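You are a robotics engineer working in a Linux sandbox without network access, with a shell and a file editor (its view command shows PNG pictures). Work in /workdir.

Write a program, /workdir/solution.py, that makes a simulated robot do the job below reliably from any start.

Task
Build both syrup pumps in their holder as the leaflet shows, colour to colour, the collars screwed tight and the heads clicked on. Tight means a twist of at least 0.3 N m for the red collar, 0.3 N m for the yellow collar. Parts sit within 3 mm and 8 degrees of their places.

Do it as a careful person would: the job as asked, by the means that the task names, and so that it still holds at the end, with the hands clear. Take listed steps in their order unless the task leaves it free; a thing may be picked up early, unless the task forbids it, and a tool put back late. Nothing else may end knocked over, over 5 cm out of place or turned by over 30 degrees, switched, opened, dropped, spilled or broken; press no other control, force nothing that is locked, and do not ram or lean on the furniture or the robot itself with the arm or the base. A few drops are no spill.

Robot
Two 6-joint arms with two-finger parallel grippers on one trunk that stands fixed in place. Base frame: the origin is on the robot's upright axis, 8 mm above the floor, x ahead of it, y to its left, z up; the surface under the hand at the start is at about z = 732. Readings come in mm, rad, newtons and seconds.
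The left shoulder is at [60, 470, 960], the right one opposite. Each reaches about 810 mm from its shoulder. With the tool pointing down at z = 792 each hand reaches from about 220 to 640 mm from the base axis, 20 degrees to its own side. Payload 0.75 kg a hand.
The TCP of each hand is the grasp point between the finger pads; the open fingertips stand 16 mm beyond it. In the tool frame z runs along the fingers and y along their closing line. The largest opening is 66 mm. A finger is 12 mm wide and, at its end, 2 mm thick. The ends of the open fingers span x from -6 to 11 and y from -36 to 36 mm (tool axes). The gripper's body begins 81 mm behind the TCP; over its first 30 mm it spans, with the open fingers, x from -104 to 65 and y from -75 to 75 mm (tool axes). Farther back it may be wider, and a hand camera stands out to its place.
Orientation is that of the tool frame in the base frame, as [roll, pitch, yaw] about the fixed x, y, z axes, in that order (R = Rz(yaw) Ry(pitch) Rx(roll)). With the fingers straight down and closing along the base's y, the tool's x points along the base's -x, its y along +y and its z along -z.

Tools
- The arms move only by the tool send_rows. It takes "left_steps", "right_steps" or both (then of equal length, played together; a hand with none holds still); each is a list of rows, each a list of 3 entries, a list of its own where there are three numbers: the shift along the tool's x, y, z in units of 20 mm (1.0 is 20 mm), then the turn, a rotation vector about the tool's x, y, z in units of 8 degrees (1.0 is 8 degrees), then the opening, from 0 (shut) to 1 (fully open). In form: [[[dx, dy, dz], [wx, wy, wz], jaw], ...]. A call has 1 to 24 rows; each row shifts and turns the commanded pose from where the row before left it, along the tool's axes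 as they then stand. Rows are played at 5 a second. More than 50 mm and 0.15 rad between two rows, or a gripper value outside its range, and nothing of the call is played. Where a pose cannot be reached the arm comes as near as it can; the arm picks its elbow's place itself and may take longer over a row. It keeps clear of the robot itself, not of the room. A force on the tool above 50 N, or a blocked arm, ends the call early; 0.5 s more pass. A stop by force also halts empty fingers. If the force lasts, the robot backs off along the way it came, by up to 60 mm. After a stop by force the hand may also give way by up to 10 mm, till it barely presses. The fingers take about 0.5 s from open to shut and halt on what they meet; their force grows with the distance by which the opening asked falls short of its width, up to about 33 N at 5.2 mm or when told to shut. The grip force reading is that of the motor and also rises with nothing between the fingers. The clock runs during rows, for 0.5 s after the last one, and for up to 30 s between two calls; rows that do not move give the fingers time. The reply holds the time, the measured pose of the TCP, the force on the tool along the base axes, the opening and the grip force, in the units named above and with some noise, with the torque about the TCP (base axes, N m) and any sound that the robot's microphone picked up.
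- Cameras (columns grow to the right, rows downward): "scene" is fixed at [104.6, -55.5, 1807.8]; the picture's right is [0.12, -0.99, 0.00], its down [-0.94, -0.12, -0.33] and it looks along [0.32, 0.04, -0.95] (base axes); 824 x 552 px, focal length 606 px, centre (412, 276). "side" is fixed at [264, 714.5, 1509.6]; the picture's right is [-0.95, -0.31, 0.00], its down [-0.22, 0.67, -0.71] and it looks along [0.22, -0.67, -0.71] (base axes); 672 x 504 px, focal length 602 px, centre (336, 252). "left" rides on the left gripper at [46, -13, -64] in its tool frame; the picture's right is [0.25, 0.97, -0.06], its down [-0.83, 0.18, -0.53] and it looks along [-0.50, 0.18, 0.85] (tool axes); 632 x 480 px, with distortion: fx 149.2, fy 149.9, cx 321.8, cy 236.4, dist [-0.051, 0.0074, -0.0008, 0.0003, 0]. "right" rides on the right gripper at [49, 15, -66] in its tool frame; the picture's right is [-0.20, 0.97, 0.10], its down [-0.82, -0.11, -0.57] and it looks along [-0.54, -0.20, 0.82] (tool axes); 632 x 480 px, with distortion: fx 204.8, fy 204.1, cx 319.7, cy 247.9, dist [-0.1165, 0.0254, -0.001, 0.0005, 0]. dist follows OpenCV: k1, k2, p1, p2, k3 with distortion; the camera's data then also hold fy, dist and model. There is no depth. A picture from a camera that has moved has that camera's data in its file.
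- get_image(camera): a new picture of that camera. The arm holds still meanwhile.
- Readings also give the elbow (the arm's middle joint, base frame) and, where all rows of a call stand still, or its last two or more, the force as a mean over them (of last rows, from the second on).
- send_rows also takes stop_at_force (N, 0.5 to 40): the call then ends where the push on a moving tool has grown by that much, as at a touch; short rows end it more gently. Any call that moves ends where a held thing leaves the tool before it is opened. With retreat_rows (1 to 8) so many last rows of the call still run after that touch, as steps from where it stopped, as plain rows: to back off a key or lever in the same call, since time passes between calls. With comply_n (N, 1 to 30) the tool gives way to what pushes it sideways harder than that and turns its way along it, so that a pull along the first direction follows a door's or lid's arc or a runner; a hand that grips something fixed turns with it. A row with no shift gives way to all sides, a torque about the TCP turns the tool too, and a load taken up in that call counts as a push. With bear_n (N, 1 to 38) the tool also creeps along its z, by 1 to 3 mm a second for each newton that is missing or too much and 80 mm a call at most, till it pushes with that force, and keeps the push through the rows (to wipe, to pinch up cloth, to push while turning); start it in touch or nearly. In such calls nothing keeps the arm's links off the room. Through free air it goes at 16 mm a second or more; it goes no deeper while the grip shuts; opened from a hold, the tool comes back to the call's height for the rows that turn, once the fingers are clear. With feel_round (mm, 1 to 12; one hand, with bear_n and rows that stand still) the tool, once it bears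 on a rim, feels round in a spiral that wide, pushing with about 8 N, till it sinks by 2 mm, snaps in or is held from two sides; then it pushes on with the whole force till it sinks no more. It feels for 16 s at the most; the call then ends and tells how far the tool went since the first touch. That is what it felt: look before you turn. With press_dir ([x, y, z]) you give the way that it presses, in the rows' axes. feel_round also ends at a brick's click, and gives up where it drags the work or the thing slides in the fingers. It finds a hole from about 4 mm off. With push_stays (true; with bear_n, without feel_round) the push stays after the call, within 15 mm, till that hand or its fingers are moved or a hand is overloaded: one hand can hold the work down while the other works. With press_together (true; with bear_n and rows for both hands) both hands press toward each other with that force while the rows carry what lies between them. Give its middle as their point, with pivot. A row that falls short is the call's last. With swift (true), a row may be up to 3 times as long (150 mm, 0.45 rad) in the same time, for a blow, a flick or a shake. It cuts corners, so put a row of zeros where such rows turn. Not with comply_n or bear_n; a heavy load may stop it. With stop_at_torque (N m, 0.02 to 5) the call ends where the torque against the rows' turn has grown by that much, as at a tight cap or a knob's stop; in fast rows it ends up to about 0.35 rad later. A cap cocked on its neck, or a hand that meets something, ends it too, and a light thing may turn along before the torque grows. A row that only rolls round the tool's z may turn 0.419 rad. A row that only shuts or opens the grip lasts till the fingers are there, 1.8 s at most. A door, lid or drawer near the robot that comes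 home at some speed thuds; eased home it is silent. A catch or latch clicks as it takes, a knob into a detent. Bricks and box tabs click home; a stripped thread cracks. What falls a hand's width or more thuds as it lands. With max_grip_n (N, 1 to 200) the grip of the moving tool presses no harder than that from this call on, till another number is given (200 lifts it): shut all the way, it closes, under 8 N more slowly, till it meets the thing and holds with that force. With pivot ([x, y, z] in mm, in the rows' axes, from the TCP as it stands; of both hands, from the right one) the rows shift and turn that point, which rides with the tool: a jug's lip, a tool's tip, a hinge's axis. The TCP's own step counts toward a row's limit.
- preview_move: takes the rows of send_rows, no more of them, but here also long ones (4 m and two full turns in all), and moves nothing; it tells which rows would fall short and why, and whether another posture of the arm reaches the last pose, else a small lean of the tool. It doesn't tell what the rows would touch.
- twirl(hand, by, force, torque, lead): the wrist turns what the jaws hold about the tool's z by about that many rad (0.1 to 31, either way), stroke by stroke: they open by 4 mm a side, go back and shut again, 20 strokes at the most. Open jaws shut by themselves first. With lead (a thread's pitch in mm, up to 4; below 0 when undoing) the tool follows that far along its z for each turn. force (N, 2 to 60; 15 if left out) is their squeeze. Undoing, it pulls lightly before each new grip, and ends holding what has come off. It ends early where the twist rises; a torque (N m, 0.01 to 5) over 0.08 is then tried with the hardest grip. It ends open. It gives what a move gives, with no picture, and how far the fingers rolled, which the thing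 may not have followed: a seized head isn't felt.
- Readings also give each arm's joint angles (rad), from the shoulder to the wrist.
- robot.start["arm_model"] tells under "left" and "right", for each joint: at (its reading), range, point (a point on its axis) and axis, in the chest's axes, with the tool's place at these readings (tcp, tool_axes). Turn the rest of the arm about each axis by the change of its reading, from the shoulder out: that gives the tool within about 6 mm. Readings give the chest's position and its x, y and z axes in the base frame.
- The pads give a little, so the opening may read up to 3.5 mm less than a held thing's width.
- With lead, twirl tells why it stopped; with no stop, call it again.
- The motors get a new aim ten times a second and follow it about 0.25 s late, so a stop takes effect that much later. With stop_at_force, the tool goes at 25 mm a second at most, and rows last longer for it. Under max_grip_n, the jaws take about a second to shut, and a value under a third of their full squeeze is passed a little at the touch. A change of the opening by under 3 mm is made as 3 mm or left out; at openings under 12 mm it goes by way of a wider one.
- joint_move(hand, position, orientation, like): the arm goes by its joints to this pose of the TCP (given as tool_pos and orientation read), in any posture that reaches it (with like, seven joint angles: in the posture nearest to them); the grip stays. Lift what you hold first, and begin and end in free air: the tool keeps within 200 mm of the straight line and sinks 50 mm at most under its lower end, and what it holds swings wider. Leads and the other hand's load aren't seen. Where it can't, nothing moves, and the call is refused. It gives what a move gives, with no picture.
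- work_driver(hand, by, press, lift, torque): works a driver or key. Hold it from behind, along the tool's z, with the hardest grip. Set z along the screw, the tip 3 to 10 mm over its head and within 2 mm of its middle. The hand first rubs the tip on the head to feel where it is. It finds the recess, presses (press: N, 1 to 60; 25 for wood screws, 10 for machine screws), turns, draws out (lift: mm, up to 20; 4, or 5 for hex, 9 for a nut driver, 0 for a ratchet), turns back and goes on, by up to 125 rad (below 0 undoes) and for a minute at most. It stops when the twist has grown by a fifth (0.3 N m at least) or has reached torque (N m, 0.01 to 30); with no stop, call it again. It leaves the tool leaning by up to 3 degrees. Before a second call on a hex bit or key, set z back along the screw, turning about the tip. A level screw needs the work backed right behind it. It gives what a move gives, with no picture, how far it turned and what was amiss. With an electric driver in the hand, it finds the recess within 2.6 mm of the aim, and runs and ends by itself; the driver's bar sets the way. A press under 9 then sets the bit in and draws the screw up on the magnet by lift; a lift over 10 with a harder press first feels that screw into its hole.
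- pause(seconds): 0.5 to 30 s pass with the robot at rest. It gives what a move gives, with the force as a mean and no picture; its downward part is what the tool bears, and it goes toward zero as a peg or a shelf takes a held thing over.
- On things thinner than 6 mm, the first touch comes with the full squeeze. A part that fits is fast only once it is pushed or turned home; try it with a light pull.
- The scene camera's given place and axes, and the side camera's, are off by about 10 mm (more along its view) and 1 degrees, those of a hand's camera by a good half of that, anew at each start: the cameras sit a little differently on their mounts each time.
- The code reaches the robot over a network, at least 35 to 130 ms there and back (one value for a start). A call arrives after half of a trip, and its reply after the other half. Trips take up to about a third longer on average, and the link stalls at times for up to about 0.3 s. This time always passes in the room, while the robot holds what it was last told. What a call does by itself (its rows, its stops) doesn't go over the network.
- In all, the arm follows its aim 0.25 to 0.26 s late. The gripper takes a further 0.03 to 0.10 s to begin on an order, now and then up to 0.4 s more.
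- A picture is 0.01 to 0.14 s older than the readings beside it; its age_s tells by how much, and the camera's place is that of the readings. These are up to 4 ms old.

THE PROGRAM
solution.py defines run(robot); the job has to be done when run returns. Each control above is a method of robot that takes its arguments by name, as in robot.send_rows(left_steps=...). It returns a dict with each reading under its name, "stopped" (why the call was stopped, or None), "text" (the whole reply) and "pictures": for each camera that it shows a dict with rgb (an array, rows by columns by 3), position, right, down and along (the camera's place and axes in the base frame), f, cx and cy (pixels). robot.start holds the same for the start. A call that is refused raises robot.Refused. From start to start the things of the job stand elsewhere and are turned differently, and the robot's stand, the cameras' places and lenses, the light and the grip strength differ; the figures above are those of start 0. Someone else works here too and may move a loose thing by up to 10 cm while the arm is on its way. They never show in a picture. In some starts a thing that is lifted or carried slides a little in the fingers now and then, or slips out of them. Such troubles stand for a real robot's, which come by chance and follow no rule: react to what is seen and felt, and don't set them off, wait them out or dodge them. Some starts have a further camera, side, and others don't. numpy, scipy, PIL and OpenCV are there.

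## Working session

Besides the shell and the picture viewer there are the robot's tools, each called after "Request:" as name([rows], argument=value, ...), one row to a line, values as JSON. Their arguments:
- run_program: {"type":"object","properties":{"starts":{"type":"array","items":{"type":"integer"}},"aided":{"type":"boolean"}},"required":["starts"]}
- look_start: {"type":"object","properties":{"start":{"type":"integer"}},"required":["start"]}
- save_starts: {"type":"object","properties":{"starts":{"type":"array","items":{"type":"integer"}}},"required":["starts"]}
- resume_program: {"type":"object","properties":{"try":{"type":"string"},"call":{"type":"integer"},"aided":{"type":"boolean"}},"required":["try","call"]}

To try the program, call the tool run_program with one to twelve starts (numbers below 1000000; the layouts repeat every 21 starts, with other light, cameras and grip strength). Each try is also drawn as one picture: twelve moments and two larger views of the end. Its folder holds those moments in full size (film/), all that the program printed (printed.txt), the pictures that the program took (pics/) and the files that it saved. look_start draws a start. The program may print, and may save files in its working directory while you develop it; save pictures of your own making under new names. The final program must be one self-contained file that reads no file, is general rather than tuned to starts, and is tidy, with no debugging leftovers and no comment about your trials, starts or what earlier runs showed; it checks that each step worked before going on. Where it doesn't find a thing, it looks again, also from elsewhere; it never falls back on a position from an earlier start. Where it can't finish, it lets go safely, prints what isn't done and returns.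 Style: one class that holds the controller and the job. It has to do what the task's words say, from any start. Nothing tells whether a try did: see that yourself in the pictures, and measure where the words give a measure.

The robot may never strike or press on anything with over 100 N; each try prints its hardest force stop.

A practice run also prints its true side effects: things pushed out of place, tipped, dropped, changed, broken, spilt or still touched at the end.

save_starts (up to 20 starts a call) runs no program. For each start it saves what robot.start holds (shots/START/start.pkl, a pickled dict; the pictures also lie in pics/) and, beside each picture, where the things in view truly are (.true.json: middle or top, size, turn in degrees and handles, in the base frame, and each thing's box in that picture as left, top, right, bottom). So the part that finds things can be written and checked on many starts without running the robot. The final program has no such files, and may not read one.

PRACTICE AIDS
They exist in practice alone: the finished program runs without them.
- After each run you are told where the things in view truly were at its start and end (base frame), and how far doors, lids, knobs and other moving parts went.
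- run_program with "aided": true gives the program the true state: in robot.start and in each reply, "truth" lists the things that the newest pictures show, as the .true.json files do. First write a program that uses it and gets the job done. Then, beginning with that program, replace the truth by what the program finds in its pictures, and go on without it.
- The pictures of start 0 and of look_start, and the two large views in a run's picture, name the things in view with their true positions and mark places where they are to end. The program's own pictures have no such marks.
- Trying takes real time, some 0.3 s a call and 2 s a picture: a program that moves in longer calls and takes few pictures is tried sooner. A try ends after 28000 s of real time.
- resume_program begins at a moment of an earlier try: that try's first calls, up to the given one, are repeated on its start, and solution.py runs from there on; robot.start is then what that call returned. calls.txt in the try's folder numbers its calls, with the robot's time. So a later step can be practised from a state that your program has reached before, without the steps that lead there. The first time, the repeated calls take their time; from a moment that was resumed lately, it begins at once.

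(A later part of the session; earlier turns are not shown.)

```bash
cd /workdir && cat src/70_job*
```

```text
    # ------------------------------------------------------------ the steps of the job

    def check_seated(self, thing, arm, rise=0):
        """Sees that a part which was let go is in its seat, or at most rise above it."""
        self.loosen([thing], 1, 0.02)
        if self.look(thing, self.other(arm), arm) < SEEN:
            self.forget(thing)
            raise RuntimeError(f'the {thing.kind} is not in its pump')
        if not self.is_seated(thing, thing.pump, rise):
            thing.pump = None
            raise RuntimeError(f'the {thing.kind} sits askew')

    def is_seated(self, thing, colour, rise=0):
        error = untwist(inverse(self.seat(thing.kind, colour)) @ thing.pose)[:3]
        return norm(error[:2]) < 7 and -4 < error[2] < rise + 3 and thing.pose[2, 2] > 0.99

    def count_in(self, thing, colour):
        self.missing.remove(thing)
        self.things.append(thing)
        self.put(thing, self.seat(thing.kind, colour), 0, 0)
        thing.pump = colour

    def is_inside(self, kind, colour, *arms):
        """Looks down a barrel, with one hand after another, for a part that was dropped in.

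        The ball hides the light ring of its seat; the spring's coil makes a wider light ring.
        """
        circles = np.multiply.outer((0.3, 3.4, 2, 6, 9), turn(2, HEADINGS)[:, :3, 0]) + 79 * Z
        for arm in arms:
            if self.vantage(arm, self.mouth(colour), (100, 130), (0,)):
                view = self.snap(arm.hand)
                self.absorb(view, self.landmarks())
                barrel = inverse(self.camera_pose(view)) @ self.fitted('barrel', colour).pose
                spots = F32(project(view.lens, apply(barrel, self.scale * circles)))
                light = cv2.remap(view.images[0][..., 0], spots, None, cv2.INTER_CUBIC).mean(1)
                seat, coil, wall = light[2:] - light[:2].mean()
                if {'ball': seat < 0.06 * wall, 'spring': coil > 0.32 * wall}[kind]:
                    return True
        return False

    def check_dropped_in(self, thing, arm):
        colour = thing.pump
        self.forget(thing)
        self.check_seated(self.fitted('barrel', colour), arm)
        if not self.is_inside(thing.kind, colour, arm):
            raise RuntimeError(f'the {thing.kind} is not to be seen in its barrel')
        self.count_in(thing, colour)

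    def twist_on(self, arm, thing):
        """The torque, in N m, with which a thing resists turning clockwise about its axis."""
        lever = (self.tool(arm) - self.pose_of(thing))[:3, 3] / 1000
        return arm.torque[2] + np.cross(lever, arm.force)[2]

    def swing(self, arm, tool, start, end):
        """Turns a tool pose about the upright through its pads, from one angle to another."""
        centre = shift(apply(tool, PAD))
        angles = np.linspace(start, end, int(abs(end - start) / 0.1) + 3)[1:]
        self.play(arm, [self.joints_for(arm, pose)
                        for pose in centre @ turn(2, angles) @ inverse(centre) @ tool])

    def plan_strokes(self, thing, grip):
        """The arm, first tool pose and angle of the best clockwise stroke on a fitted part."""
        tools = self.grasps(thing, grip, thing.pose)
        merits = self.grasp_merits(thing, grip, thing.pose, self.relief(self.stack(thing.pump)))
        merits[:, abs(TILTS[:, 0]) > 0.8] = -np.inf
        worst = np.minimum.accumulate([np.roll(merits, k, -1) for k in range(13)])[1:]
        worst += 3 * np.log(np.arange(1, 13))[:, None, None, None]
        steps, arm, *grasp = np.unravel_index(worst.argmax(), worst.shape)
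        return list(self.arms.values())[arm], tools[tuple(grasp)], HEADINGS[steps + 1]

    def stroke(self, arm, collar, tool, span, twists):
        """Turns the collar until it is tight, by span at most.  Gives the angle that it went."""
        angle = 0
        while angle < span and not self.is_tight(twists):
            rising = len(twists) > 4 and twists[-1] > np.median(twists) + 0.15
            step = min(np.radians(3 if rising else 11), span - angle + 1e-6)
            self.swing(arm, tool, -angle, -angle - step)
            angle += step
            twists.append(self.twist_on(arm, collar))
        return angle

    def is_tight(self, twists):
        """Well over the twist asked for, or over it for a while, as when the pads slip."""
        gains = np.array(twists[-4:]) - np.median(twists or 0)
        return len(twists) > 4 and (gains[-1] > 1.7 * TIGHT or np.sum(gains > TIGHT) >= 3)

    def tighten(self, collar):
        """Screws a collar down stroke by stroke, until its twist shows that it is tight."""
        upright = shift(collar.pose[:3, 3]) @ turn(2, yaw_of(collar.pose))
        self.put(collar, upright, 0.7, 0.01)
        grip = GRIPS['collar'][0]
        arm, tool, span = self.plan_strokes(collar, grip)
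        offset, twists, total = shift(-upright[:3, 3]) @ tool, [], 0
        self.approach(arm, collar, grip, tool)
        while True:
            tool = shift(collar.pose[:3, 3] - 1.5 * Z) @ offset
            self.set_jaws(arm, 0, max_grip_n=PARTS['collar'].force)
            angle = self.stroke(arm, collar, tool, span, twists)
            total += angle
            self.set_jaws(arm, self.opening_for(grip))
            self.shake_up(collar.pump)
            if self.is_tight(twists) or total > 22:
                break
            self.swing(arm, tool, -angle, 0)
            self.loosen([collar], (0.5, 0.5, 1), 0)
            self.look(collar, arm)
            self.sink(arm, shift(collar.pose[:3, 3]) @ offset)
        self.lift(arm, HOVER + 10)
        self.check_seated(collar, arm)
        if not self.is_tight(twists):
            collar.pump = None
            raise RuntimeError('the collar does not get tight')

    def press(self, arm):
        """Pushes the held head straight down, harder step by step, until it clicks."""
        line = self.tool(arm, arm.aim)
        for _ in range(24):
            rates = jacobian(arm.joints, PAD)
            on_line = self.joints_for(arm, shift((self.tool(arm) - line)[2, 3] * Z) @ line)
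            arm.trim = (arm.trim + 0.6 * (on_line - arm.joints) - 1.5 * rates[2] / STIFFNESS
                        - inverse(rates)[:, 2])
            self.play(arm, [arm.aim])
            if self.clicked or arm.force[2] > 42:
                break

    def aim_spout(self, head, arm):
        """Turns the held head, which sits on its plunger, until its spout points the right way."""
        for _ in range(3):
            self.loosen([head], 0.5, (0.01, 0.01, 0.1))
            self.look(head, self.other(arm), arm)
            error = wrap(yaw_of(self.all_of('holder')[0].pose) - yaw_of(self.pose_of(head)))
            if abs(error) < np.radians(2.5):
                break
            self.swing(arm, self.tool(arm, arm.aim), 0, np.clip(error, -0.3, 0.3))

    def mount(self, arm, colour):
        """Puts the held part into its pump, fastens it and checks the result."""
        thing = arm.held
        self.insert(arm, colour)
        if thing.kind == 'head':
            relaxed = arm.trim
            if not self.clicked:
                self.press(arm)
            arm.trim = relaxed
            self.glide(arm, shift(-self.scale * PARTS['head'].drop * Z) @ self.tool(arm, arm.aim))
            if not self.clicked:
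                raise RuntimeError('the head did not click')
            self.aim_spout(thing, arm)
        self.release(arm, HOVER + 10 if thing.kind == 'collar' else 40)
        thing.pump = colour
        if thing.kind == 'barrel':                           # it slides down the rest of the way
            self.put(thing, self.seat('barrel', colour), 1, 0.01)
        if thing.kind in DROPPED_IN:
            self.check_dropped_in(thing, arm)
        else:
            self.check_seated(thing, arm, 8 * (thing.kind == 'collar'))
        if thing.kind == 'collar':
            self.tighten(thing)

    def loose_parts(self):
        return [thing for thing in self.things if thing.kind in PARTS and not thing.pump]

    def ease(self, thing, ignore=(), planned=()):
        return np.max(self.picks(thing, thing.pose, self.relief([thing, *ignore], planned)))

    def in_the_way(self):
        """A part that stands in a pocket of the holder, or that the pumps would shut in."""
        pumps = [Record(slot=None, kind=kind, colour=colour, pose=self.seat(kind, colour), arm=None)
                 for kind in ('bottle', 'collar', 'head') for colour in COLOURS]
        for thing in self.loose_parts():
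            cloud = apply(thing.pose, self.scale * skin(thing.kind, thing.colour))
            gap = min(abs(apply(inverse(self.seat('holder', colour)), cloud)[:, :2]).max(1).min()
                      for colour in COLOURS)
            later = self.ease(thing, self.loose_parts(), pumps)
            if thing.kind != 'bottle' and (gap < 36 * self.scale or later < AWKWARD
                                           and later < self.ease(thing, self.loose_parts()) - 1):
                return thing
        return None

    def first_to_move(self, thing):
        """The thing itself, or a part next to it that leaves the hand no room."""
        if self.ease(thing) > AWKWARD:
            return thing
        return max([thing] + self.loose_parts(),
                   key=lambda one: self.ease(thing, [one]) + STOPOVER_COST * (one is thing))

    def choose(self, kind, colour):
        """The loose part for a pump; of two alike, the one that leaves the better for the other."""
        loose = [one for one in self.all_of(kind) if not one.pump and one.colour in (None, colour)]
        if not loose:
            raise LookupError(f'a {kind} is not to be found')
        if len(loose) < 2:
            return loose[0]
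        colours = sorted(COLOURS, key=lambda one: one != colour)
        return max(loose, loose[::-1], key=lambda pair: sum(
            max(self.plan(*move).merit, -99) for move in zip(pair, colours)))[0]

    def advance(self, kind, colour):
        """Makes the next move toward fitting a part."""
        for thing in self.doubted():
            self.forget(thing)
        for thing in list(self.missing):
            if thing in self.missing and thing.sought < 1 + (thing.kind == kind):
                self.look_for(thing)
        if self.steps()[0] != (kind, colour):                # it has turned up in its pump
            return
        thing = self.first_to_move(self.in_the_way() or self.choose(kind, colour))
        move = self.plan(thing, thing.colour or colour,
                         thing.kind == kind and thing.colour in (None, colour))
        if move.merit == -np.inf:
            self.forget(thing)
            raise RuntimeError(f'no hand can take the {thing.kind} as it lies')
        self.pick(move.arm, thing, move.grip, move.tool)
        if move.stopover is None:
            self.mount(move.arm, colour)
        else:
            self.set_down(move.arm, move.stopover)

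    def steps(self):
        """What is left to fit, in the leaflet's order."""
        return [step for step in itertools.product(ORDER, COLOURS) if not self.fitted(*step)]

    def attempt(self, kind, colour, number):
        """One try at a step.  A part that is still held after two setbacks is gripped anew."""
        held = next((thing for thing in self.things if thing.arm), None)
        try:
            if not held:
                self.advance(kind, colour)
            elif number % 3 and held.arm.grip is GRIPS[kind][0] and held.colour in (None, colour):
                self.mount(held.arm, colour)
            else:
                self.put_away(held.arm)
        except RuntimeError as setback:
            print(f'{colour} {kind}: {setback}; trying again')
            with suppress(RuntimeError):
                self.recover()

    def build(self):
        """Does the job.  RuntimeError marks a setback worth another try; LookupError ends it."""
        tries, troubles = Counter(), (LookupError, RuntimeError, ValueError, self.robot.Refused)
        try:
            self.survey()
            while self.steps():
                step = self.steps()[0]
                tries[step] += 1
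                if tries[step] > 14 or self.knocks > 3:
                    raise LookupError('too many setbacks')
                self.attempt(*step, tries[step])
            print('Both pumps are built.')
        except troubles as trouble:
            print(f'Stopped: {trouble}. Not done:',
                  ', '.join(f'{colour} {kind}' for kind, colour in self.steps()))
        for finish in (self.recover, self.empty_hands, self.withdraw):
            with suppress(*troubles):
                finish()


def run(robot):
    PumpBuilder(robot).build()
```

```bash
cd /workdir && cat src/60_handle.py src/35_tables.py
```

```text
    # ------------------------------------------------------------ choosing grasps

    def stack(self, colour):
        return [thing for thing in self.things if thing.pump == colour]

    def fitted(self, kind, colour):
        return next((thing for thing in self.stack(colour) if thing.kind == kind), None)

    def seat(self, kind, colour):
        """The upright pose in which a part is to rest in its pump."""
        holder = self.all_of('holder')[0]
        if kind == 'holder':
            return holder.pose @ shift(self.scale * (50 if colour == holder.colour else -50) * Y)
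        base = self.fitted(PARTS[kind].on, colour)
        under = base.pose if base else self.seat(PARTS[kind].on, colour)
        return shift(apply(under, self.scale * PARTS[kind].seat * Z)) @ turn(2, yaw_of(holder.pose))

    def mouth(self, colour):
        """The top of a pump as it stands: what the next part goes into or over."""
        return max([apply(self.seat('holder', colour), self.scale * 35 * Z)] + [
            apply(thing.pose, self.scale * model(thing.kind, thing.colour).box[-1, 2] * Z)
            for thing in self.stack(colour)], key=lambda point: point[2])

    def drop_off(self, kind, colour):
        """Where a part is let go in its pump, and how far it has to come down to there."""
        pose = shift(self.scale * PARTS[kind].drop * Z) @ self.seat(kind, colour)
        return pose, max(self.mouth(colour)[2] - pose[2, 3], 0) + 25

    def opening_for(self, grip):
        return min(self.scale * grip.width + JAW_ROOM, 66)

    def grasps(self, thing, grip, pose):
        """Tool poses, by tilt and heading, that hold a thing which has this pose."""
        tools = (pose @ shift(self.scale * grip.level * Z) @ attitude(HEADINGS, TILTS)
                 @ shift(grip.depth * Z))
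        if thing.kind == 'ball':                             # any deeper, and they pinch its post
            edges = np.where(abs(TILTS) < 0.7, 2.5 * Z, 3.8 * np.sign(TILTS) * X)
            tools = tools @ np.array([[shift(-edge)] for edge in edges])
        ground = apply(pose, self.scale * skin(thing.kind, thing.colour))[:, 2].min()
        lowest = apply(tools, FINGERTIPS)[..., 2].min(-1)
        tools[..., 2, 3] += np.maximum(np.clip(ground, 0, 11) + 1 - lowest, 0)
        return tools

    def grasp_merits(self, thing, grip, pose, relief, rise=HOVER):
        """The merits of those grasps, by arm, tilt and heading."""
        tools, tilts = self.grasps(thing, grip, pose), np.degrees(abs(TILTS)).round()
        slope = abs(tools[..., 2, 1])
        allowed = (slope < grip.slope) & (tilts == tilts.clip(*grip.tilts)) & (grip.cost < np.inf)
        return np.array([self.merits(arm, tools, self.opening_for(grip), relief, rise, allowed)
                         for arm in self.arms.values()]) - grip.cost - 25 * slope ** 2

    def picks(self, thing, pose, relief):
        return [self.grasp_merits(thing, grip, pose, relief) for grip in GRIPS[thing.kind]]

    def place_merits(self, thing, merits):
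        """What each grasp is worth at a place where the thing may be turned by its period."""
        return np.max([np.roll(merits, k, -1)
                       for k in range(0, len(HEADINGS), PARTS[thing.kind].period // 10)], 0)

    def stopovers(self, thing, relief):
        """Poses on free spots of the table in which a thing can be put down for another grasp."""
        room = MAP_CELL * cv2.distanceTransform(np.uint8(relief[..., 0] < 1), cv2.DIST_L2, 3)
        rows, columns = np.mgrid[:MAP_SIZE[1], :MAP_SIZE[0]]
        spots = MAP_CORNER + MAP_CELL * np.dstack([columns, rows])
        pockets = [self.seat('holder', colour)[:2, 3] for colour in COLOURS]
        room = np.minimum.reduce([room] + [norm(spots - pocket, axis=2) - 70 for pocket in pockets])
        shape, poses = model(thing.kind, thing.colour), []
        for wish in ((360, 0), (360, 160), (360, -160)):
            cost = norm(spots - wish, axis=2) + 8 * np.maximum(shape.radius + 30 - room, 0)
            spot = shift(*spots.reshape(-1, 2)[cost.argmin()], 0)
            poses += [spot @ turn(2, yaw) for yaw in HEADINGS[:PARTS[thing.kind].period // 10:4]]
            if self.pose_of(thing)[2, 2] < 0.7:
                poses += [spot @ turn(2, yaw) @ self.resting(thing, pitch) for yaw in HEADINGS[::6]
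                          for pitch in LOOKS[thing.kind].rests if pitch % 180]
        return poses

    def plan(self, thing, colour, direct=True):
        """The best move to get a loose thing into its pump, or to a stopover on the way there."""
        relief, grips = self.relief([thing]), GRIPS[thing.kind]
        goal, rise = self.drop_off(thing.kind, colour)
        picks = self.picks(thing, thing.pose, relief)
        places = self.place_merits(thing, self.grasp_merits(
            thing, grips[0], goal, self.relief([thing] + self.stack(colour)), rise))
        options = [(picks[0] + places, grips[0], None)] if direct else []
        if not options or options[0][0].max() < AWKWARD:
            for pose in self.stopovers(thing, relief):
                again = self.picks(thing, pose, relief)
                onward = max((again[0] + places).max(), -50 + 10 * pose[2, 2]) - STOPOVER_COST
                options += [(here + self.place_merits(thing, there) + onward, grip, pose)
                            for grip, here, there in zip(grips, picks, again)]
        merits, grip, stopover = max(options, key=lambda option: option[0].max())
        arm, *grasp = np.unravel_index(merits.argmax(), merits.shape)
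        return Record(merit=merits.max(), arm=list(self.arms.values())[arm], grip=grip,
                      tool=self.grasps(thing, grip, thing.pose)[tuple(grasp)], stopover=stopover)

    # ------------------------------------------------------------ handling

    def grips(self, arm):
        width = self.scale * arm.grip.width
        return 0.7 * width - 3 < arm.width < width + 4

    def approach(self, arm, thing, grip, tool):
        """Brings the open fingers round a thing, following it as the camera sees it better."""
        arm.grip, spot = grip, self.scale * grip.level * Z
        offset = shift(-apply(thing.pose, spot)) @ tool

        def above(rise):
            return shift(apply(thing.pose, spot) + rise * Z) @ offset

        self.rest(self.other(arm))
        self.travel(arm, above(HOVER), self.opening_for(grip))
        for rise in (24, 8, 0):
            if rise and self.look(thing, arm) < SEEN:
                self.forget(thing)
                raise RuntimeError(f'the {thing.kind} is not where it was seen')
            if not thing.pump and any(norm((one.pose - tool)[:2, 3]) < 220
                                      for one in self.doubted()):
                raise RuntimeError(f'a thing near the {thing.kind} has been moved')
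            self.sink(arm, above(rise))
        self.settle(arm, above(0), tolerance=(1.1, 1.1, 1.1))
        if norm(apply(self.tool(arm), PAD) - apply(above(0), PAD)) > 4.5:
            raise RuntimeError(f'the fingers do not get round the {thing.kind}')

    def pick(self, arm, thing, grip, tool):
        self.approach(arm, thing, grip, tool)
        self.set_jaws(arm, 0, max_grip_n=PARTS[thing.kind].force)
        self.hand_over(thing, arm)
        self.loosen([thing], (0.7, 1.5, 0.7), (0.03, 0.05, 0.06), self.tool(arm) @ shift(PAD))
        for rack in self.all_of('rack'):
            if (abs(apply(inverse(rack.pose), self.middle_of(thing))) < (140, 60, 80)).all():
                self.loosen([rack], (2, 2, 0), (0, 0, 0.015))
        self.lift(arm, 25)
        if not self.grips(arm):
            raise RuntimeError(f'the fingers missed the {thing.kind}')
        self.look(thing, arm)

    def lift(self, arm, rise):
        self.glide(arm, self.raised(arm, self.tool(arm, arm.aim), rise), 12)

    def release(self, arm, rise=40):
        self.hand_over(arm.held, None)
        self.clicked = False
        self.set_jaws(arm, arm.width + JAW_ROOM + 2)
        self.lift(arm, rise)

    def bring(self, arm, goal, rise, ignore=()):
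        """Carries the held thing to rise above a goal.  Gives the yaw there that suits the arm."""
        thing = arm.held
        goals = goal @ turn(2, HEADINGS[::PARTS[thing.kind].period // 10])
        tools = goals @ inverse(thing.pose)
        merits = self.merits(arm, shift(3 * Z) @ tools, self.opening_for(arm.grip),
                             self.relief(ignore), rise - 10)
        if merits.max() == -np.inf:
            raise RuntimeError(f'the {thing.kind} sits in the fingers in a way that is of no use')
        tool = tools[merits.argmax()]
        self.travel(arm, shift(rise * Z) @ tool)
        self.watch(arm, goal[:3, 3] + (rise - 25) * Z, [shift((rise + 20) * Z) @ tool, tool])
        return shift(-goal[:3, 3]) @ goals[merits.argmax()]

    def lower(self, arm, end, near=1):
        """Goes down to a pose in short steps until it is near; twists the part if it is held up."""
        start, stalls, thing = self.tool(arm, arm.aim), 0, arm.held
        left = self.tool(arm)[2, 3] - end[2, 3]
        while left > (near if stalls < 2 else near + 2) and stalls < len(WRIGGLES):
            height = max(left - 9, -min(2 * stalls, 6))
            aim = between(end, start, [np.clip(height / max((start - end)[2, 3], 1), 0, 1)])[0]
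            aim[2, 3] = end[2, 3] + height
            self.correct(arm, thing.pose[:3, 3], (0.5, 0.5, 0.4 * (arm.force[2] < 4)))
            self.glide(arm, aim @ thing.pose @ turn(2, WRIGGLES[stalls]) @ inverse(thing.pose))
            before, left = left, self.tool(arm)[2, 3] - end[2, 3]
            stalls = stalls + 1 if before - left < 2 else 0

    def set_down(self, arm, pose):
        thing = arm.held
        pose = shift(pose[:3, 3]) @ self.bring(arm, pose, 35)
        for gap in (12, 5):
            self.look(thing, self.other(arm), arm)
            self.sink(arm, shift(gap * Z) @ pose @ inverse(thing.pose), thing.pose[:3, 3])
        self.lower(arm, shift(-0.5 * Z) @ pose @ inverse(thing.pose))
        self.release(arm)
        self.put(thing, shift((thing.pose - pose)[:3, 3] * (1, 1, 0)) @ pose,
                 (2, 2, 0.4), (0.004, 0.004, 0.05))
        if self.look(thing, self.other(arm), arm) < SEEN:
            self.forget(thing)

    def insert(self, arm, colour):
        """Lines the held part up with its pump and lowers it to where it is let go."""
        thing, other = arm.held, self.other(arm)
        lead = self.scale * PARTS[thing.kind].lead * Z
        yaw = self.bring(arm, *self.drop_off(thing.kind, colour), self.stack(colour))

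        def over_mouth(gap):
            return shift(self.mouth(colour) + gap * Z - lead) @ yaw @ inverse(thing.pose)

        def goal():
            return shift(self.drop_off(thing.kind, colour)[0][:3, 3]) @ yaw

        self.check_held(arm)
        for gap in (13, 5):
            self.sink(arm, over_mouth(gap), apply(thing.pose, lead))
        self.check_held(arm)
        self.settle(arm, over_mouth(5), apply(thing.pose, lead))
        near = 4 if thing.kind in DROPPED_IN else 1          # the fingers must stay off the rim
        self.lower(arm, goal() @ inverse(thing.pose), near)
        self.shake_up(colour)
        self.look(thing, other, arm)
        to_mouth = shift((self.mouth(colour)[2] - goal()[2, 3]) * Z)
        error = untwist(inverse(goal() @ to_mouth) @ self.pose_of(thing) @ to_mouth)
        amiss = np.greater((norm(error[:2]), error[2], norm(error[3:5])), PARTS[thing.kind].leeway)
        if not self.clicked and (amiss.any() or not self.grips(arm)):
            raise RuntimeError(f'the {thing.kind} did not go in')

    def shake_up(self, colour):
        """A pump has play in its pocket, and its parts in one another."""
        if self.stack(colour):
            self.loosen(self.stack(colour), (0.5, 0.5, 0.1), (0.006, 0.006, 0.015),
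                        self.seat('bottle', colour))
        for thing in self.stack(colour):
            self.loosen([thing], 0.3, 0.006 * (thing.kind != 'bottle'))

    def recover(self):
        """After a setback: hands up and away, and what they have lost is missing again."""
        for arm in self.arms.values():
            self.mishaps.append(self.tool(arm))
            if arm.held and self.clicked:
                arm.held.pump = arm.held.colour
                self.release(arm)
            if arm.held and not self.grips(arm):
                self.forget(arm.held)
            if arm.held:
                self.slacken(arm.held, 3)
            elif arm.opening == 0:
                self.set_jaws(arm, arm.width + JAW_ROOM)
            if self.tool(arm)[2, 3] < 220:
                self.lift(arm, 50)
        for thing in self.landmarks():
            if thing.arm is None and thing.kind != 'holder':
                self.loosen([thing], (1, 1, 0), (0, 0, 0.01))

    def put_away(self, arm):
        """Sets the held thing down wherever the grasp allows."""
        thing, relief = arm.held, self.relief()
        spins = turn(2, HEADINGS[::PARTS[thing.kind].period // 10]) @ inverse(thing.pose)
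        self.set_down(arm, max(self.stopovers(thing, relief), key=lambda pose: self.merits(
            arm, shift(3 * Z) @ pose @ spins, self.opening_for(arm.grip), relief, HOVER).max()))

    def empty_hands(self):
        for arm in self.arms.values():
            if arm.held:
                self.put_away(arm)

    def withdraw(self):
        for hand in ('left', 'right', 'left'):               # either may be in the other's way
            self.rest(self.arms[hand])
# ---------------------------------------------------------------- the job

ORDER = ('bottle', 'barrel', 'ball', 'spring', 'plunger', 'collar', 'head')
SCALED = ORDER + ('holder', 'rack')
DROPPED_IN = ('ball', 'spring')                              # these fall down the barrel
# force: how hard a part is held.  period: the turn after which it is the same again.
# on, seat: what it rests on, and how high up.  lead: the level on it that must hit the opening.
# drop: how far above its seat it is let go, or pressed from.
# leeway: how far it may be off to the side, too high and tilted there.
Part = namedtuple('Part', 'force period on seat lead drop leeway', defaults=[(4, 4.5, 0.15)])
PARTS = {'bottle': Part(200, 90, 'holder', 4, 0, 0),
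         'barrel': Part(200, 10, 'bottle', 7.8, 33, 11),
         'ball': Part(7, 10, 'barrel', 35.4, 0, 65.5, (4, 7.5, np.pi)),
         'spring': Part(8, 10, 'barrel', 49.8, 0, 39, (6, 6.5, 0.3)),
         'plunger': Part(20, 10, 'barrel', 80, 0, 0, (5, 10, 0.2)),
         'collar': Part(200, 10, 'bottle', 82.2, 25, 5.8),
         'head': Part(200, 360, 'plunger', 42.3, 0, 5.8)}
HEADINGS, TILTS = np.radians(np.arange(0, 360, 10)), np.radians(np.arange(-180, 180, 5))[:, None]
ON_FACES = np.where(abs(np.sin(2 * HEADINGS)) < 0.1, 0, np.inf)
OFF_SPOUT = np.where(abs(np.sin(HEADINGS)) < 0.9, 4 * np.sin(HEADINGS) ** 6, np.inf)
# level, width: where the pads hold a part.  depth: how far they reach past that point.
# slope: how steep their closing line may be.  tilts: how the fingers may lean on the part.
# cost: by heading.  A part is mounted by its first grip; the others only serve to fetch it.
Grip = namedtuple('Grip', 'level width depth slope tilts cost')
GRIPS = {'bottle': (Grip(88, 32, 0, 0.1, (0, 60), 0), Grip(40, 50, 0, 0.1, (45, 135), 3 + ON_FACES),
                    Grip(15, 50, 0, 0.1, (45, 180), 4 + ON_FACES)),
         'barrel': (Grip(87.2, 31, 3, 0.55, (0, 180), 0), Grip(50, 24, 0, 0.55, (45, 135), 3),
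                    Grip(10, 8, 0, 0.4, (45, 180), 5)),
         'ball': (Grip(6, 12, 0, 0.1, (0, 180), 0),),
         'spring': (Grip(22, 17, 0, 0.4, (0, 100), 0), Grip(29, 17, 0, 0.4, (0, 45), 3),
                    Grip(8, 17, 0, 0.4, (80, 180), 1)),
         'plunger': (Grip(37, 10, 0, 0.4, (0, 135), 0), Grip(50, 7, 0, 0.4, (0, 135), 3),
                     Grip(6, 17, 0, 0.4, (45, 180), 2)),
         'collar': (Grip(10, 41, 0, 0.55, (0, 180), 0), Grip(16, 41, 0, 0.55, (0, 45), 2),
                    Grip(27, 31, 0, 0.55, (0, 100), 4)),
         'head': (Grip(15, 28, 0, 0.2, (0, 180), OFF_SPOUT),
                  Grip(20, 28, 0, 0.2, (0, 45), 3 + OFF_SPOUT))}
# hue (None: its colour), cuts: what gives a thing away, and at which levels of it.
# rests: the pitches at which it can rest.  yaws: the turns worth trying when it stands.
LOOKS = {
    'holder': Record(hue='pale', cuts=(1.8,), rests=(0,), yaws=range(-20, 21, 5)),
    'rack': Record(hue='wood', cuts=(9,), rests=(0,), yaws=range(0, 360, 6)),
    'leaflet': Record(hue='pale', cuts=(1,), rests=(0,), yaws=range(-30, 31, 3)),
    'bottle': Record(hue=None, cuts=(50,), rests=(0, 90), yaws=range(0, 90, 18)),
    'collar': Record(hue=None, cuts=(14,), rests=(0, 90, 180), yaws=(0,)),
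    'head': Record(hue=None, cuts=(15,), rests=(0, 180), yaws=range(0, 360, 15)),
    'barrel': Record(hue='pale', cuts=(50, 20, 80), rests=(0, 86), yaws=(0,)),
    'plunger': Record(hue='dark', cuts=(22, 9, 38), rests=(0, 95), yaws=(0,)),
    'ball': Record(hue='blue', cuts=(6,), rests=(0,), yaws=(0,)),
    'spring': Record(hue='pale', cuts=(10, 22), rests=(0, 90), yaws=(0,))}
TABLE_HEIGHT = 738                                           # roughly; the cameras tell the rest
GRID_CELL = 3                                                # the grid on which things are sought
GRID = np.dstack(np.meshgrid(np.arange(180, 940, GRID_CELL), np.arange(-750, 800, GRID_CELL)))
ARM_PLAY = np.repeat((0.35, 0.0012), 3)                      # what the encoders can't resolve
FINGERTIPS = corners((-1.5, -6, 16), (8.5, 6, 16))
# The ways in which a held thing may have slid and swung in the fingers.
SLIDES = [shift(PAD + depth * Z) @ turn(1, angle) @ shift(-PAD)
          for depth in (3, 7) for angle in (-0.17, 0, 0.17)]
WRIGGLES = (0, 0, 0.06, -0.06, 0)                            # turns that free a part that sticks
HOVER, JAW_ROOM = 55, 12                                     # room over a grasp, and in the jaws
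TIGHT = 0.3                                                  # N m
SEEN = 0.2                                                   # the least score of a thing in sight
AWKWARD, STOPOVER_COST = -9, 5                               # on the scale of the poses' merits
TABLE_SPOTS = np.array([(x, y) for y in (-500, -300, -90, 90, 300, 500) for x in (350, 520, 670)])
# x, y, z, heading and tilt of the left hand for a first look round; the right one mirrors it.
SURVEY = [(500, 300, 230, 10, 30), (480, 480, 230, 70, 0), (400, 400, 260, 0, 15),
          (450, 250, 230, -90, 0), (400, 250, 240, -160, -25), (400, 60, 220, -100, 15),
          (440, 100, 230, -40, 35), (330, 150, 220, 10, -5)]
# The height map for planning, and the margins by which it is widened.
MAP_CORNER, MAP_CELL, MAP_SIZE = np.array([0, -900]), 2, np.array([550, 950])
MARGINS = np.array([0, 2, 4, 6, 10, 16, 24, 32])
PLATFORM = corners((-50, -640, 0), (185, 640, 105))          # what the arms stand on


def fill(image, cells, value):
    cv2.fillConvexPoly(image, cv2.convexHull(np.round(cells).astype(np.int32)), value)


def footprint_filter(clouds):
    """A filter that answers to the ground that these clouds cover, against a border round it."""
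    half = int(abs(np.vstack(clouds)[:, :2]).max() / GRID_CELL) + 6
    inside = np.zeros((2 * half + 1,) * 2, F32)
    for cloud in clouds:
        fill(inside, cloud[:, :2] / GRID_CELL + half, 1)
    border = cv2.dilate(inside, np.ones((9, 9))) - cv2.dilate(inside, np.ones((3, 3)))
    return inside / inside.sum() - 0.7 * border / border.sum()


def room_around(relief, points):
    """The widest margin at which a whole cloud of points stays above a height map."""
    cells = np.clip((points[..., :2] - MAP_CORNER) / MAP_CELL + 0.5, 0, MAP_SIZE - 1).astype(int)
    above = (relief[cells[..., 1], cells[..., 0]] < points[..., 2:]).all(-2)
    return np.r_[-20, MARGINS][above.sum(-1)]
```

```bash
cd /workdir && cat src/50_motion.py src/55_look.py
```

```text
    # ------------------------------------------------------------ moving

    def shoulder(self, arm):
        return self.stand.pose @ shift(SHOULDERS[arm.hand]) @ arm.errors[0].pose

    def postures(self, arm, tools):
        """Rough joint angles for an array of tool poses, and which of them are in easy reach."""
        joints = solve_joints(inverse(self.shoulder(arm)) @ tools)
        joints[..., 1:] -= [error.pose[(axis + 2) % 3, (axis + 1) % 3]
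                            for error, (_, axis) in zip(arm.errors, JOINTS)][1:]
        return joints, ((joints > JOINT_LOW) & (joints < JOINT_HIGH)).all(-1)

    def joints_for(self, arm, tool):
        """The joint readings at which the tool truly has this pose."""
        joints = goal = self.postures(arm, tool)[0]
        for _ in range(4):
            joints = joints + wrap(goal - self.postures(arm, self.tool(arm, joints))[0])
        return joints

    def take_command(self, arm):
        """Rows count from the last command; this makes it a known one without moving the arm."""
        arm.aim, arm.way, arm.trim = arm.joints, np.zeros(6), np.zeros(6)
        arm.command = link_poses(arm.aim + joint_lag(arm.aim, arm.way))[-1]
        self.take_readings(self.robot.joint_move(
            hand=arm.hand, position=(arm.command[:3, 3] + SHOULDERS[arm.hand]).tolist(),
            orientation=Rotation.from_matrix(arm.command[:3, :3]).as_euler('xyz').tolist()))

    def play(self, arm, path, **options):
        """Sends the arm through joint readings, making up for its lag."""
        rows = []
        for joints in path:
            change = joints - arm.aim
            arm.aim, arm.way = joints, np.where(abs(change) > 2e-4, np.sign(change), arm.way)
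            goal = link_poses(joints + joint_lag(joints, arm.way) + arm.trim)[-1]
            for command in stations(arm.command, goal, 48):
                step, arm.command = untwist(inverse(arm.command) @ command), command
                rows.append([(step[:3] / 20).tolist(), (step[3:] / np.radians(8)).tolist(),
                             float(arm.opening / 66)])
        for start in range(0, len(rows), 24):
            self.take_readings(self.robot.send_rows(
                **{f'{arm.hand}_steps': rows[start:start + 24]}, **options))
            stopped = self.reply['stopped']
            if stopped:
                self.knocks += 'held thing' not in stopped
                self.take_command(arm)
                raise RuntimeError(stopped)

    def set_jaws(self, arm, opening, **options):
        arm.opening = np.clip(opening, 0, 66)
        self.play(arm, [arm.aim], **options)

    def line(self, arm, start, end, step):
        return [self.joints_for(arm, pose) for pose in stations(start, end, step)]

    def glide(self, arm, tool, step=5):
        """A straight move that eases to its end."""
        path = [arm.aim] + self.line(arm, self.tool(arm, arm.aim), tool, 8)
        self.play(arm, paced(path, step))

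    def correct(self, arm, point, gains):
        """Trims the command by shares of how far a point of the tool is off its aim."""
        error = apply(self.tool(arm, arm.aim), point) - apply(self.tool(arm), point)
        step = np.linalg.solve(jacobian(arm.joints, point),
                               np.r_[np.clip(error, -6, 6) * gains, 0, 0, 0])
        if abs(step[0]) > 6e-4:
            arm.way[0] = np.sign(step[0])
        arm.trim = arm.trim + step

    def sink(self, arm, tool, point=PAD):
        """Goes on down to a pose, making up for the error that the way down has left so far."""
        self.correct(arm, point, (0.8, 0.8, 0.9))
        return self.glide(arm, tool, 7)

    def settle(self, arm, tool, point=PAD, tolerance=(0.7, 0.7, 1.4)):
        """Jogs single joints until a point of the tool is where it should be.

        The joints that aren't needed are left slack, so that friction keeps them still.
        """
        weights = np.r_[1 / np.array(tolerance), 35, 35, 35]
        trims = np.tile(arm.trim, (3, 1))                    # for each way that a joint can go
        for jogs in range(24):
            error = weights * np.r_[apply(tool, point) - apply(self.tool(arm), point), 0, 0, 0]
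            if norm(error) < 1.15 + 0.06 * jogs or arm.force[2] > 12:
                break
            rates = weights[:, None] * jacobian(arm.joints, point)
            steps = np.linalg.pinv(rates * JOINT_SETS[:, None]) @ error * JOINT_SETS
            step = steps[np.argmin(norm(steps @ rates.T - error, axis=1) ** 2
                                   + JOINT_SETS @ JOG_COSTS)]
            trims[arm.way.astype(int), range(6)] += 0.6 * (arm.aim - arm.joints)
            arm.aim, arm.way = arm.joints + 0.8 * step, np.sign(step)
            arm.trim = trims[arm.way.astype(int), range(6)]
            self.play(arm, [arm.aim])

    def travel(self, arm, tool, opening=66):
        """Moves through free air to a pose, over the things and clear of the other arm."""
        path = self.route(arm, tool)
        for yielding in (self.other(arm), arm, self.other(arm)):
            if path is None:
                self.rest(yielding)
                path = self.route(arm, tool)
        if path is None:
            self.mishaps.append(tool)
            raise RuntimeError(f'the {arm.hand} arm finds no free way')
        if not arm.held:
            arm.opening = min(opening, 66)
        arm.trim = arm.trim * 0.3
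        self.play(arm, paced(path, 24 if arm.held else 36))

    def other(self, arm):
        return self.arms['left' if arm.hand == 'right' else 'right']

    def rest(self, arm):
        home = shift(270, 500 * arm.side, 290) @ attitude(0, 0.1)
        path = self.route(arm, home)
        if path is not None and norm(self.tool(arm)[:3, 3] - home[:3, 3]) > 30:
            self.play(arm, paced(path, 24 if arm.held else 36))

    # ------------------------------------------------------------ planning

    def relief(self, ignore=(), planned=()):
        """A height map of what stands on the table, widened by each of the margins."""
        clouds = [PLATFORM] + [
            apply(thing.pose, self.size_of(thing) * solid.points)
            for thing in (*self.things, *planned) if thing.arm is None and thing not in ignore
            for solid in model(thing.kind, thing.colour).solids]
        for holder, side in itertools.product(self.all_of('holder'), (1, -1)):
            wall = side * max(740, 710 - side * holder.pose[1, 3])   # past the table and the robot
            clouds.append(apply(holder.pose, corners((-900, wall, 0), (900, 2 * wall, 900))))
        heights = np.zeros(MAP_SIZE[::-1], np.int16)
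        for cloud in sorted(clouds, key=lambda points: points[:, 2].max()):
            fill(heights, (cloud[:, :2] - MAP_CORNER) / MAP_CELL, round(cloud[:, 2].max()))
        layers = [heights]
        for growth in np.diff(MARGINS) // MAP_CELL:
            disc = cv2.getStructuringElement(cv2.MORPH_ELLIPSE, (2 * growth + 1,) * 2)
            layers.append(cv2.dilate(layers[-1], disc))
        return np.dstack(layers)

    def all_of(self, kind):
        return [thing for thing in self.things if thing.kind == kind]

    def clouds(self, arm, tools, width, loaded=False):
        """Points of the fingers (with their load) and of the rest of the arm at tool poses."""
        pieces = [apply(pose, skin(kind, side))
                  for kind, side, pose in self.hand_pieces(arm, width)]
        load = [apply(arm.held.pose, self.scale * skin(arm.held.kind, arm.held.colour))
                ] if loaded and arm.held else []
        forearms = self.shoulder(arm) @ link_poses(self.postures(arm, tools)[0])[2]
        return (apply(tools, np.vstack(pieces[:2] + load)),
                np.concatenate([apply(tools, np.vstack(pieces[2:])),
                                apply(forearms, skin('forearm'))], -2))

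    def clearance(self, arm, tools, width, relief, loaded=False):
        """The sideways room around the arm at tool poses; negative where it collides."""
        fingers, body = self.clouds(arm, tools, width, loaded)
        return np.minimum(room_around(relief, fingers + Z), room_around(relief, body - 4 * Z) - 2)

    def gap_to_other(self, arm, tools, others=None):
        other = self.other(arm)
        theirs = self.clouds(other, self.tool(other) if others is None else others, 66, True)
        mine = self.clouds(arm, tools, 66, True)
        tree = cKDTree(np.concatenate(theirs, -2).reshape(-1, 3))
        return tree.query(np.concatenate(mine, -2), distance_upper_bound=80)[0].min(-1)

    def route(self, arm, goal):
        """Joint readings along the lowest way to a pose that leaves room, or None."""
        start, relief = self.tool(arm, arm.aim), self.relief()
        ends, width = np.array([start, goal]), arm.width if arm.held else 66
        least_gap = min(45, self.gap_to_other(arm, start) - 3)
        end_room = np.minimum(self.clearance(arm, ends, width, relief, True), 16)
        best_room, best = -1, None
        for level in (0, 130, 180, 230, 280, 340):
            rises = np.maximum(level - ends[:, 2, 3], 0)
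            tops = [self.raised(arm, pose, rise) for pose, rise in zip(ends, rises)]
            first, last = (self.joints_for(arm, pose) for pose in tops)
            across = np.linspace(first, last, int(abs(last - first).max() / 0.04) + 2)
            up, down = self.line(arm, start, tops[0], 20), self.line(arm, tops[1], goal, 20)
            path = np.array([arm.aim, *up, *across, *down])
            tools = np.array([self.tool(arm, joints) for joints in path])
            if (abs(np.diff(path, axis=0)).max() > 0.5
                    or self.gap_to_other(arm, tools).min() < least_gap):
                continue
            to_ends = norm(tools[:, None, :3, 3] - ends[:, :3, 3], axis=2)
            tools[:, 2, 3] -= np.minimum(to_ends.min(1) / 3, 20)
            wanted = np.minimum((end_room + to_ends / 4).min(1) - 7, 20)
            spare = (self.clearance(arm, tools, width, relief, True) - wanted).min()
            if spare >= 0:
                return path
            if spare + 12 > best_room:
                best_room, best = spare + 12, path
        return best

    def raised(self, arm, tool, rise):
        """The pose lifted, and drawn toward the shoulder as far as the reach asks for."""
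        inward = (self.shoulder(arm)[:3, 3] - tool[:3, 3]) * (1, 1, 0)
        options = np.array([shift(rise * (Z + pull * inward / norm(inward))) @ tool
                            for pull in (0, 0.15, 0.3, 0.5, 0.8)])
        return options[np.argmax(self.postures(arm, options)[0][:, 2] > JOINT_LOW[2])]

    def merits(self, arm, tools, width, relief, rise, allowed=True):
        """How good each tool pose is to work at, coming down by rise; -inf where it won't do."""
        joints, usable = self.postures(arm, tools)
        above, usable_above = self.postures(arm, shift(rise * Z) @ tools)
        usable &= usable_above & (tools[..., 2, 2] < -0.1) & allowed
        room = np.full(usable.shape, -1.0)
        room[usable] = self.clearance(arm, tools[usable], width, relief)
        elbow, wrist = np.moveaxis(np.minimum(joints, above)[..., [2, 4]], -1, 0)
        merit = (-12 / np.maximum(room + 1, 1) - 100 * np.maximum(joints[..., 1] - 1.08, 0) ** 2
                 - 8 * np.maximum(1 - elbow, 0) ** 2 - 8 * np.maximum(0.65 - wrist, 0) ** 2
                 - 0.3 * joints[..., 3] ** 2 - 0.1 * joints[..., 5] ** 2
                 - 3 * (1 + tools[..., 2, 2]))
        for mishap in self.mishaps:
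            merit -= 3 * np.exp(-np.square((tools - mishap) / (0.7, 0.7, 0.7, 60)).sum((-2, -1)))
        return np.where(room >= 0, merit, -np.inf)


    # ------------------------------------------------------------ looking round

    def survey(self):
        """Calibrates both arms on the bold things, and finds everything on the table."""
        for arm in self.arms.values():
            self.take_command(arm)
        self.withdraw()
        views = [self.snap('scene')]
        self.map_table(views)
        self.search(views, [one for one in self.missing if one.colour or one.kind == 'rack'], 0.55)
        for arm in self.arms.values():
            for x, y, z, heading, tilt in SURVEY:
                with suppress(RuntimeError):
                    self.travel(arm, shift(x, y * arm.side, z)
                                @ attitude(np.radians(heading * arm.side), np.radians(tilt)))
                views.append(self.snap(arm.hand))
            self.rest(arm)
            self.calibrate(views[-len(SURVEY):])
        for thing in list(self.things):
            self.forget(thing)
        self.map_table(views)
        self.search(views, list(self.missing))
        if not self.all_of('holder'):
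            views += self.sweep(TABLE_SPOTS)
            self.search(views, list(self.missing))
        if not self.all_of('holder'):
            raise LookupError('the holder is not to be seen')
        self.read_labels(views)

    def read_labels(self, views):
        """Sees which pocket of the holder bears which colour."""
        holder = self.all_of('holder')[0]
        labels = apply(holder.pose, self.scale * np.array(
            [[(-29.7, side * y, z) for y in range(28, 73, 4) for z in (11, 18, 26)]
             for side in (1, -1)]))
        hues = np.hstack([self.hues_at(view, labels) % EXPLAINED for view in views])
        holder.colour = max(COLOURS, key=lambda one: (hues == HUES.index(one)).sum(1) @ (1, -1))

    def vantage(self, arm, point, distances, slopes, liking=0, keep_off=None):
        """Takes a hand's camera to look at a point, if it can.

        The earlier distances and slopes of the line of sight are preferred; liking rates the
        headings.
        """
        mount = self.mounts[arm.hand].pose
        hands = turn(1, np.radians(np.arange(-8, 45, 10))) @ shift(-mount[:3, 3])
        hands = hands[project(self.lenses[arm.hand], (hands @ mount)[:, 2, :3])[:, 1] > 80]
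        tools = np.array([shift(point) @ attitude(HEADINGS, np.radians(slope))
                          @ shift(PAD - distance * Z) @ hands[:, None]
                          for distance in distances for slope in slopes])
        ranks = np.indices(tools.shape[:3])
        merits = self.merits(arm, shift(-15 * Z) @ tools, 66, self.relief(), 15)
        merits += liking + 3 * (1 + tools[..., 2, 2]) - 0.25 * ranks[0] - 0.3 * ranks[1]
        for k in np.argsort(-merits.ravel())[:np.sum(merits > -9)]:
            tool = tools.reshape(-1, 4, 4)[k]
            if (keep_off is None or self.gap_to_other(arm, tool, keep_off) > 55
                    and self.route(arm, tool) is not None):
                self.travel(arm, tool)
                return True
        return False

    def watch(self, arm, point, tools):
        """Brings the other hand to look on from the side while this one moves through poses."""
        heading = np.arctan2(*(tools[0][1::-1, 2] - tools[0][1::-1, 0]))
        ahead = 0.85 * (arm.held.kind == 'ball')             # from the side, a finger would hide it
        self.vantage(self.other(arm), point, (150, 190, 240, 300, 400), (60, 50, 38),
                     -2.5 * (abs(np.cos(HEADINGS - heading)) - ahead) ** 2, np.array(tools))

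    def sweep(self, spots):
        """Fresh views of these spots on the table, from changing sides."""
        self.withdraw()
        views = [self.snap('scene')]
        for arm in self.arms.values():
            for k, spot in enumerate(spot for spot in spots if (spot[1] > 0) == (arm.side > 0)):
                if self.vantage(arm, np.r_[spot, 0], (270, 340), (15, 30, 45),
                                2 * np.cos(HEADINGS - 2.4 * k)):
                    views.append(self.snap(arm.hand))
                    self.absorb(views[-1], self.landmarks())
            self.rest(arm)
        return views

    def look_for(self, thing):
        """Looks for a missing thing: where it was last, round there, then on the whole table."""
        (kind, colour), last, views = self.steps()[0], thing.pose[:2, 3], []
        thing.sought += 1
        over_barrel = (thing.kind == kind and kind in DROPPED_IN
                       and norm(last - self.mouth(colour)[:2]) < 20)
        if over_barrel and self.is_inside(kind, colour, *self.arms.values()):
            self.count_in(thing, colour)
        elif last.any():
            views += self.sweep(last + 70 * turn(2, HEADINGS[::7])[:, :2, 0])
            self.search(views, list(self.missing))
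        for spots in (TABLE_SPOTS, TABLE_SPOTS[::-1] + 60):
            if thing in self.missing:
                views += self.sweep(spots + 30 * (1 - thing.sought))
                for one in self.loose_parts() + self.all_of('rack'):
                    self.forget(one)
                self.search(views, list(self.missing))
        if over_barrel and thing in self.missing:
            print(f'The {kind} was let go over the {colour} barrel and lies nowhere else.')
            self.count_in(thing, colour)

    def doubted(self):
        """Loose things that the cameras have failed to show where they were."""
        return [thing for thing in self.loose_parts() + self.all_of('rack') if thing.doubt > 1]

    def look(self, thing, *arms, slides=()):
        """Updates the state from these hands' cameras; tells how well they show the thing.

        The thing is given more and more slack, but a looser fit has to be clearly the better one.
        """
        views = [self.snap(arm.hand) for arm in arms]
        for view in views:
            view.shaded = thing if thing.arm or thing.pump else None
            for outline in self.absorb(view, [one for one in self.landmarks() if one is not thing]):
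                if outline.length > 30:
                    gone = outline.score < SEEN and self.likeness(view, outline) < 0.25
                    outline.thing.doubt = outline.thing.doubt + 1 if gone else 0
        start, before, fits = self.remember(), thing.pose, []

        def fit(pose, slack):
            self.recall(start)
            thing.pose = pose
            self.slacken(thing, slack)
            score = self.confirm(thing, views)
            fits.append(Record(score=score, pose=thing.pose, state=self.remember(),
                               rank=max(score, SEEN) - 0.13 * np.sqrt(slack)))
            return score > 0.65 and norm((thing.pose - pose)[:3] * (20, 20, 20, 1)) < 1 + slack

        if not any(fit(before, slack) for slack in (0.4, 1.5, 4)) and slides:
            for slide in slides:
                fit(slide @ before, 4)
            for _ in range(2):
                fit(max(fits, key=lambda one: one.score).pose, 4)
        best = max(fits, key=lambda one: one.rank)
        self.recall(best.state)
        return best.score

    def slacken(self, thing, slack):
        """Lets a thing have moved by about slack, in the ways that are open to it."""
        self.loosen([thing], 0, (0, 0, 0.05 * slack * (PARTS[thing.kind].period > 10)),
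                    self.pose_of(thing))
        if thing.arm:
            self.loosen([thing], slack * np.array([1, 0.3, 1]),
                        slack * np.array([0.008, 0.04, 0.008]), self.tool(thing.arm) @ shift(PAD))
        elif abs(thing.pose[2, 2]) < 0.9:
            self.loosen([thing], slack * np.array([1, 1, 0.5]), 0.02 * slack)
        else:
            self.loosen([thing], slack * np.array([1, 1, 1 if thing.pump else 0.1]),
                        slack * np.array([0.005, 0.005, 0.02]))

    def check_held(self, arm):
        """Sees from both hands how the held thing sits in the fingers."""
        if not self.grips(arm):
            raise RuntimeError(f'the {arm.held.kind} is not between the fingers')
        slides = () if arm.held.kind in DROPPED_IN else SLIDES
        if self.look(arm.held, self.other(arm), arm, slides=slides) < SEEN:
            raise RuntimeError(f'the {arm.held.kind} has shifted in the fingers')
```

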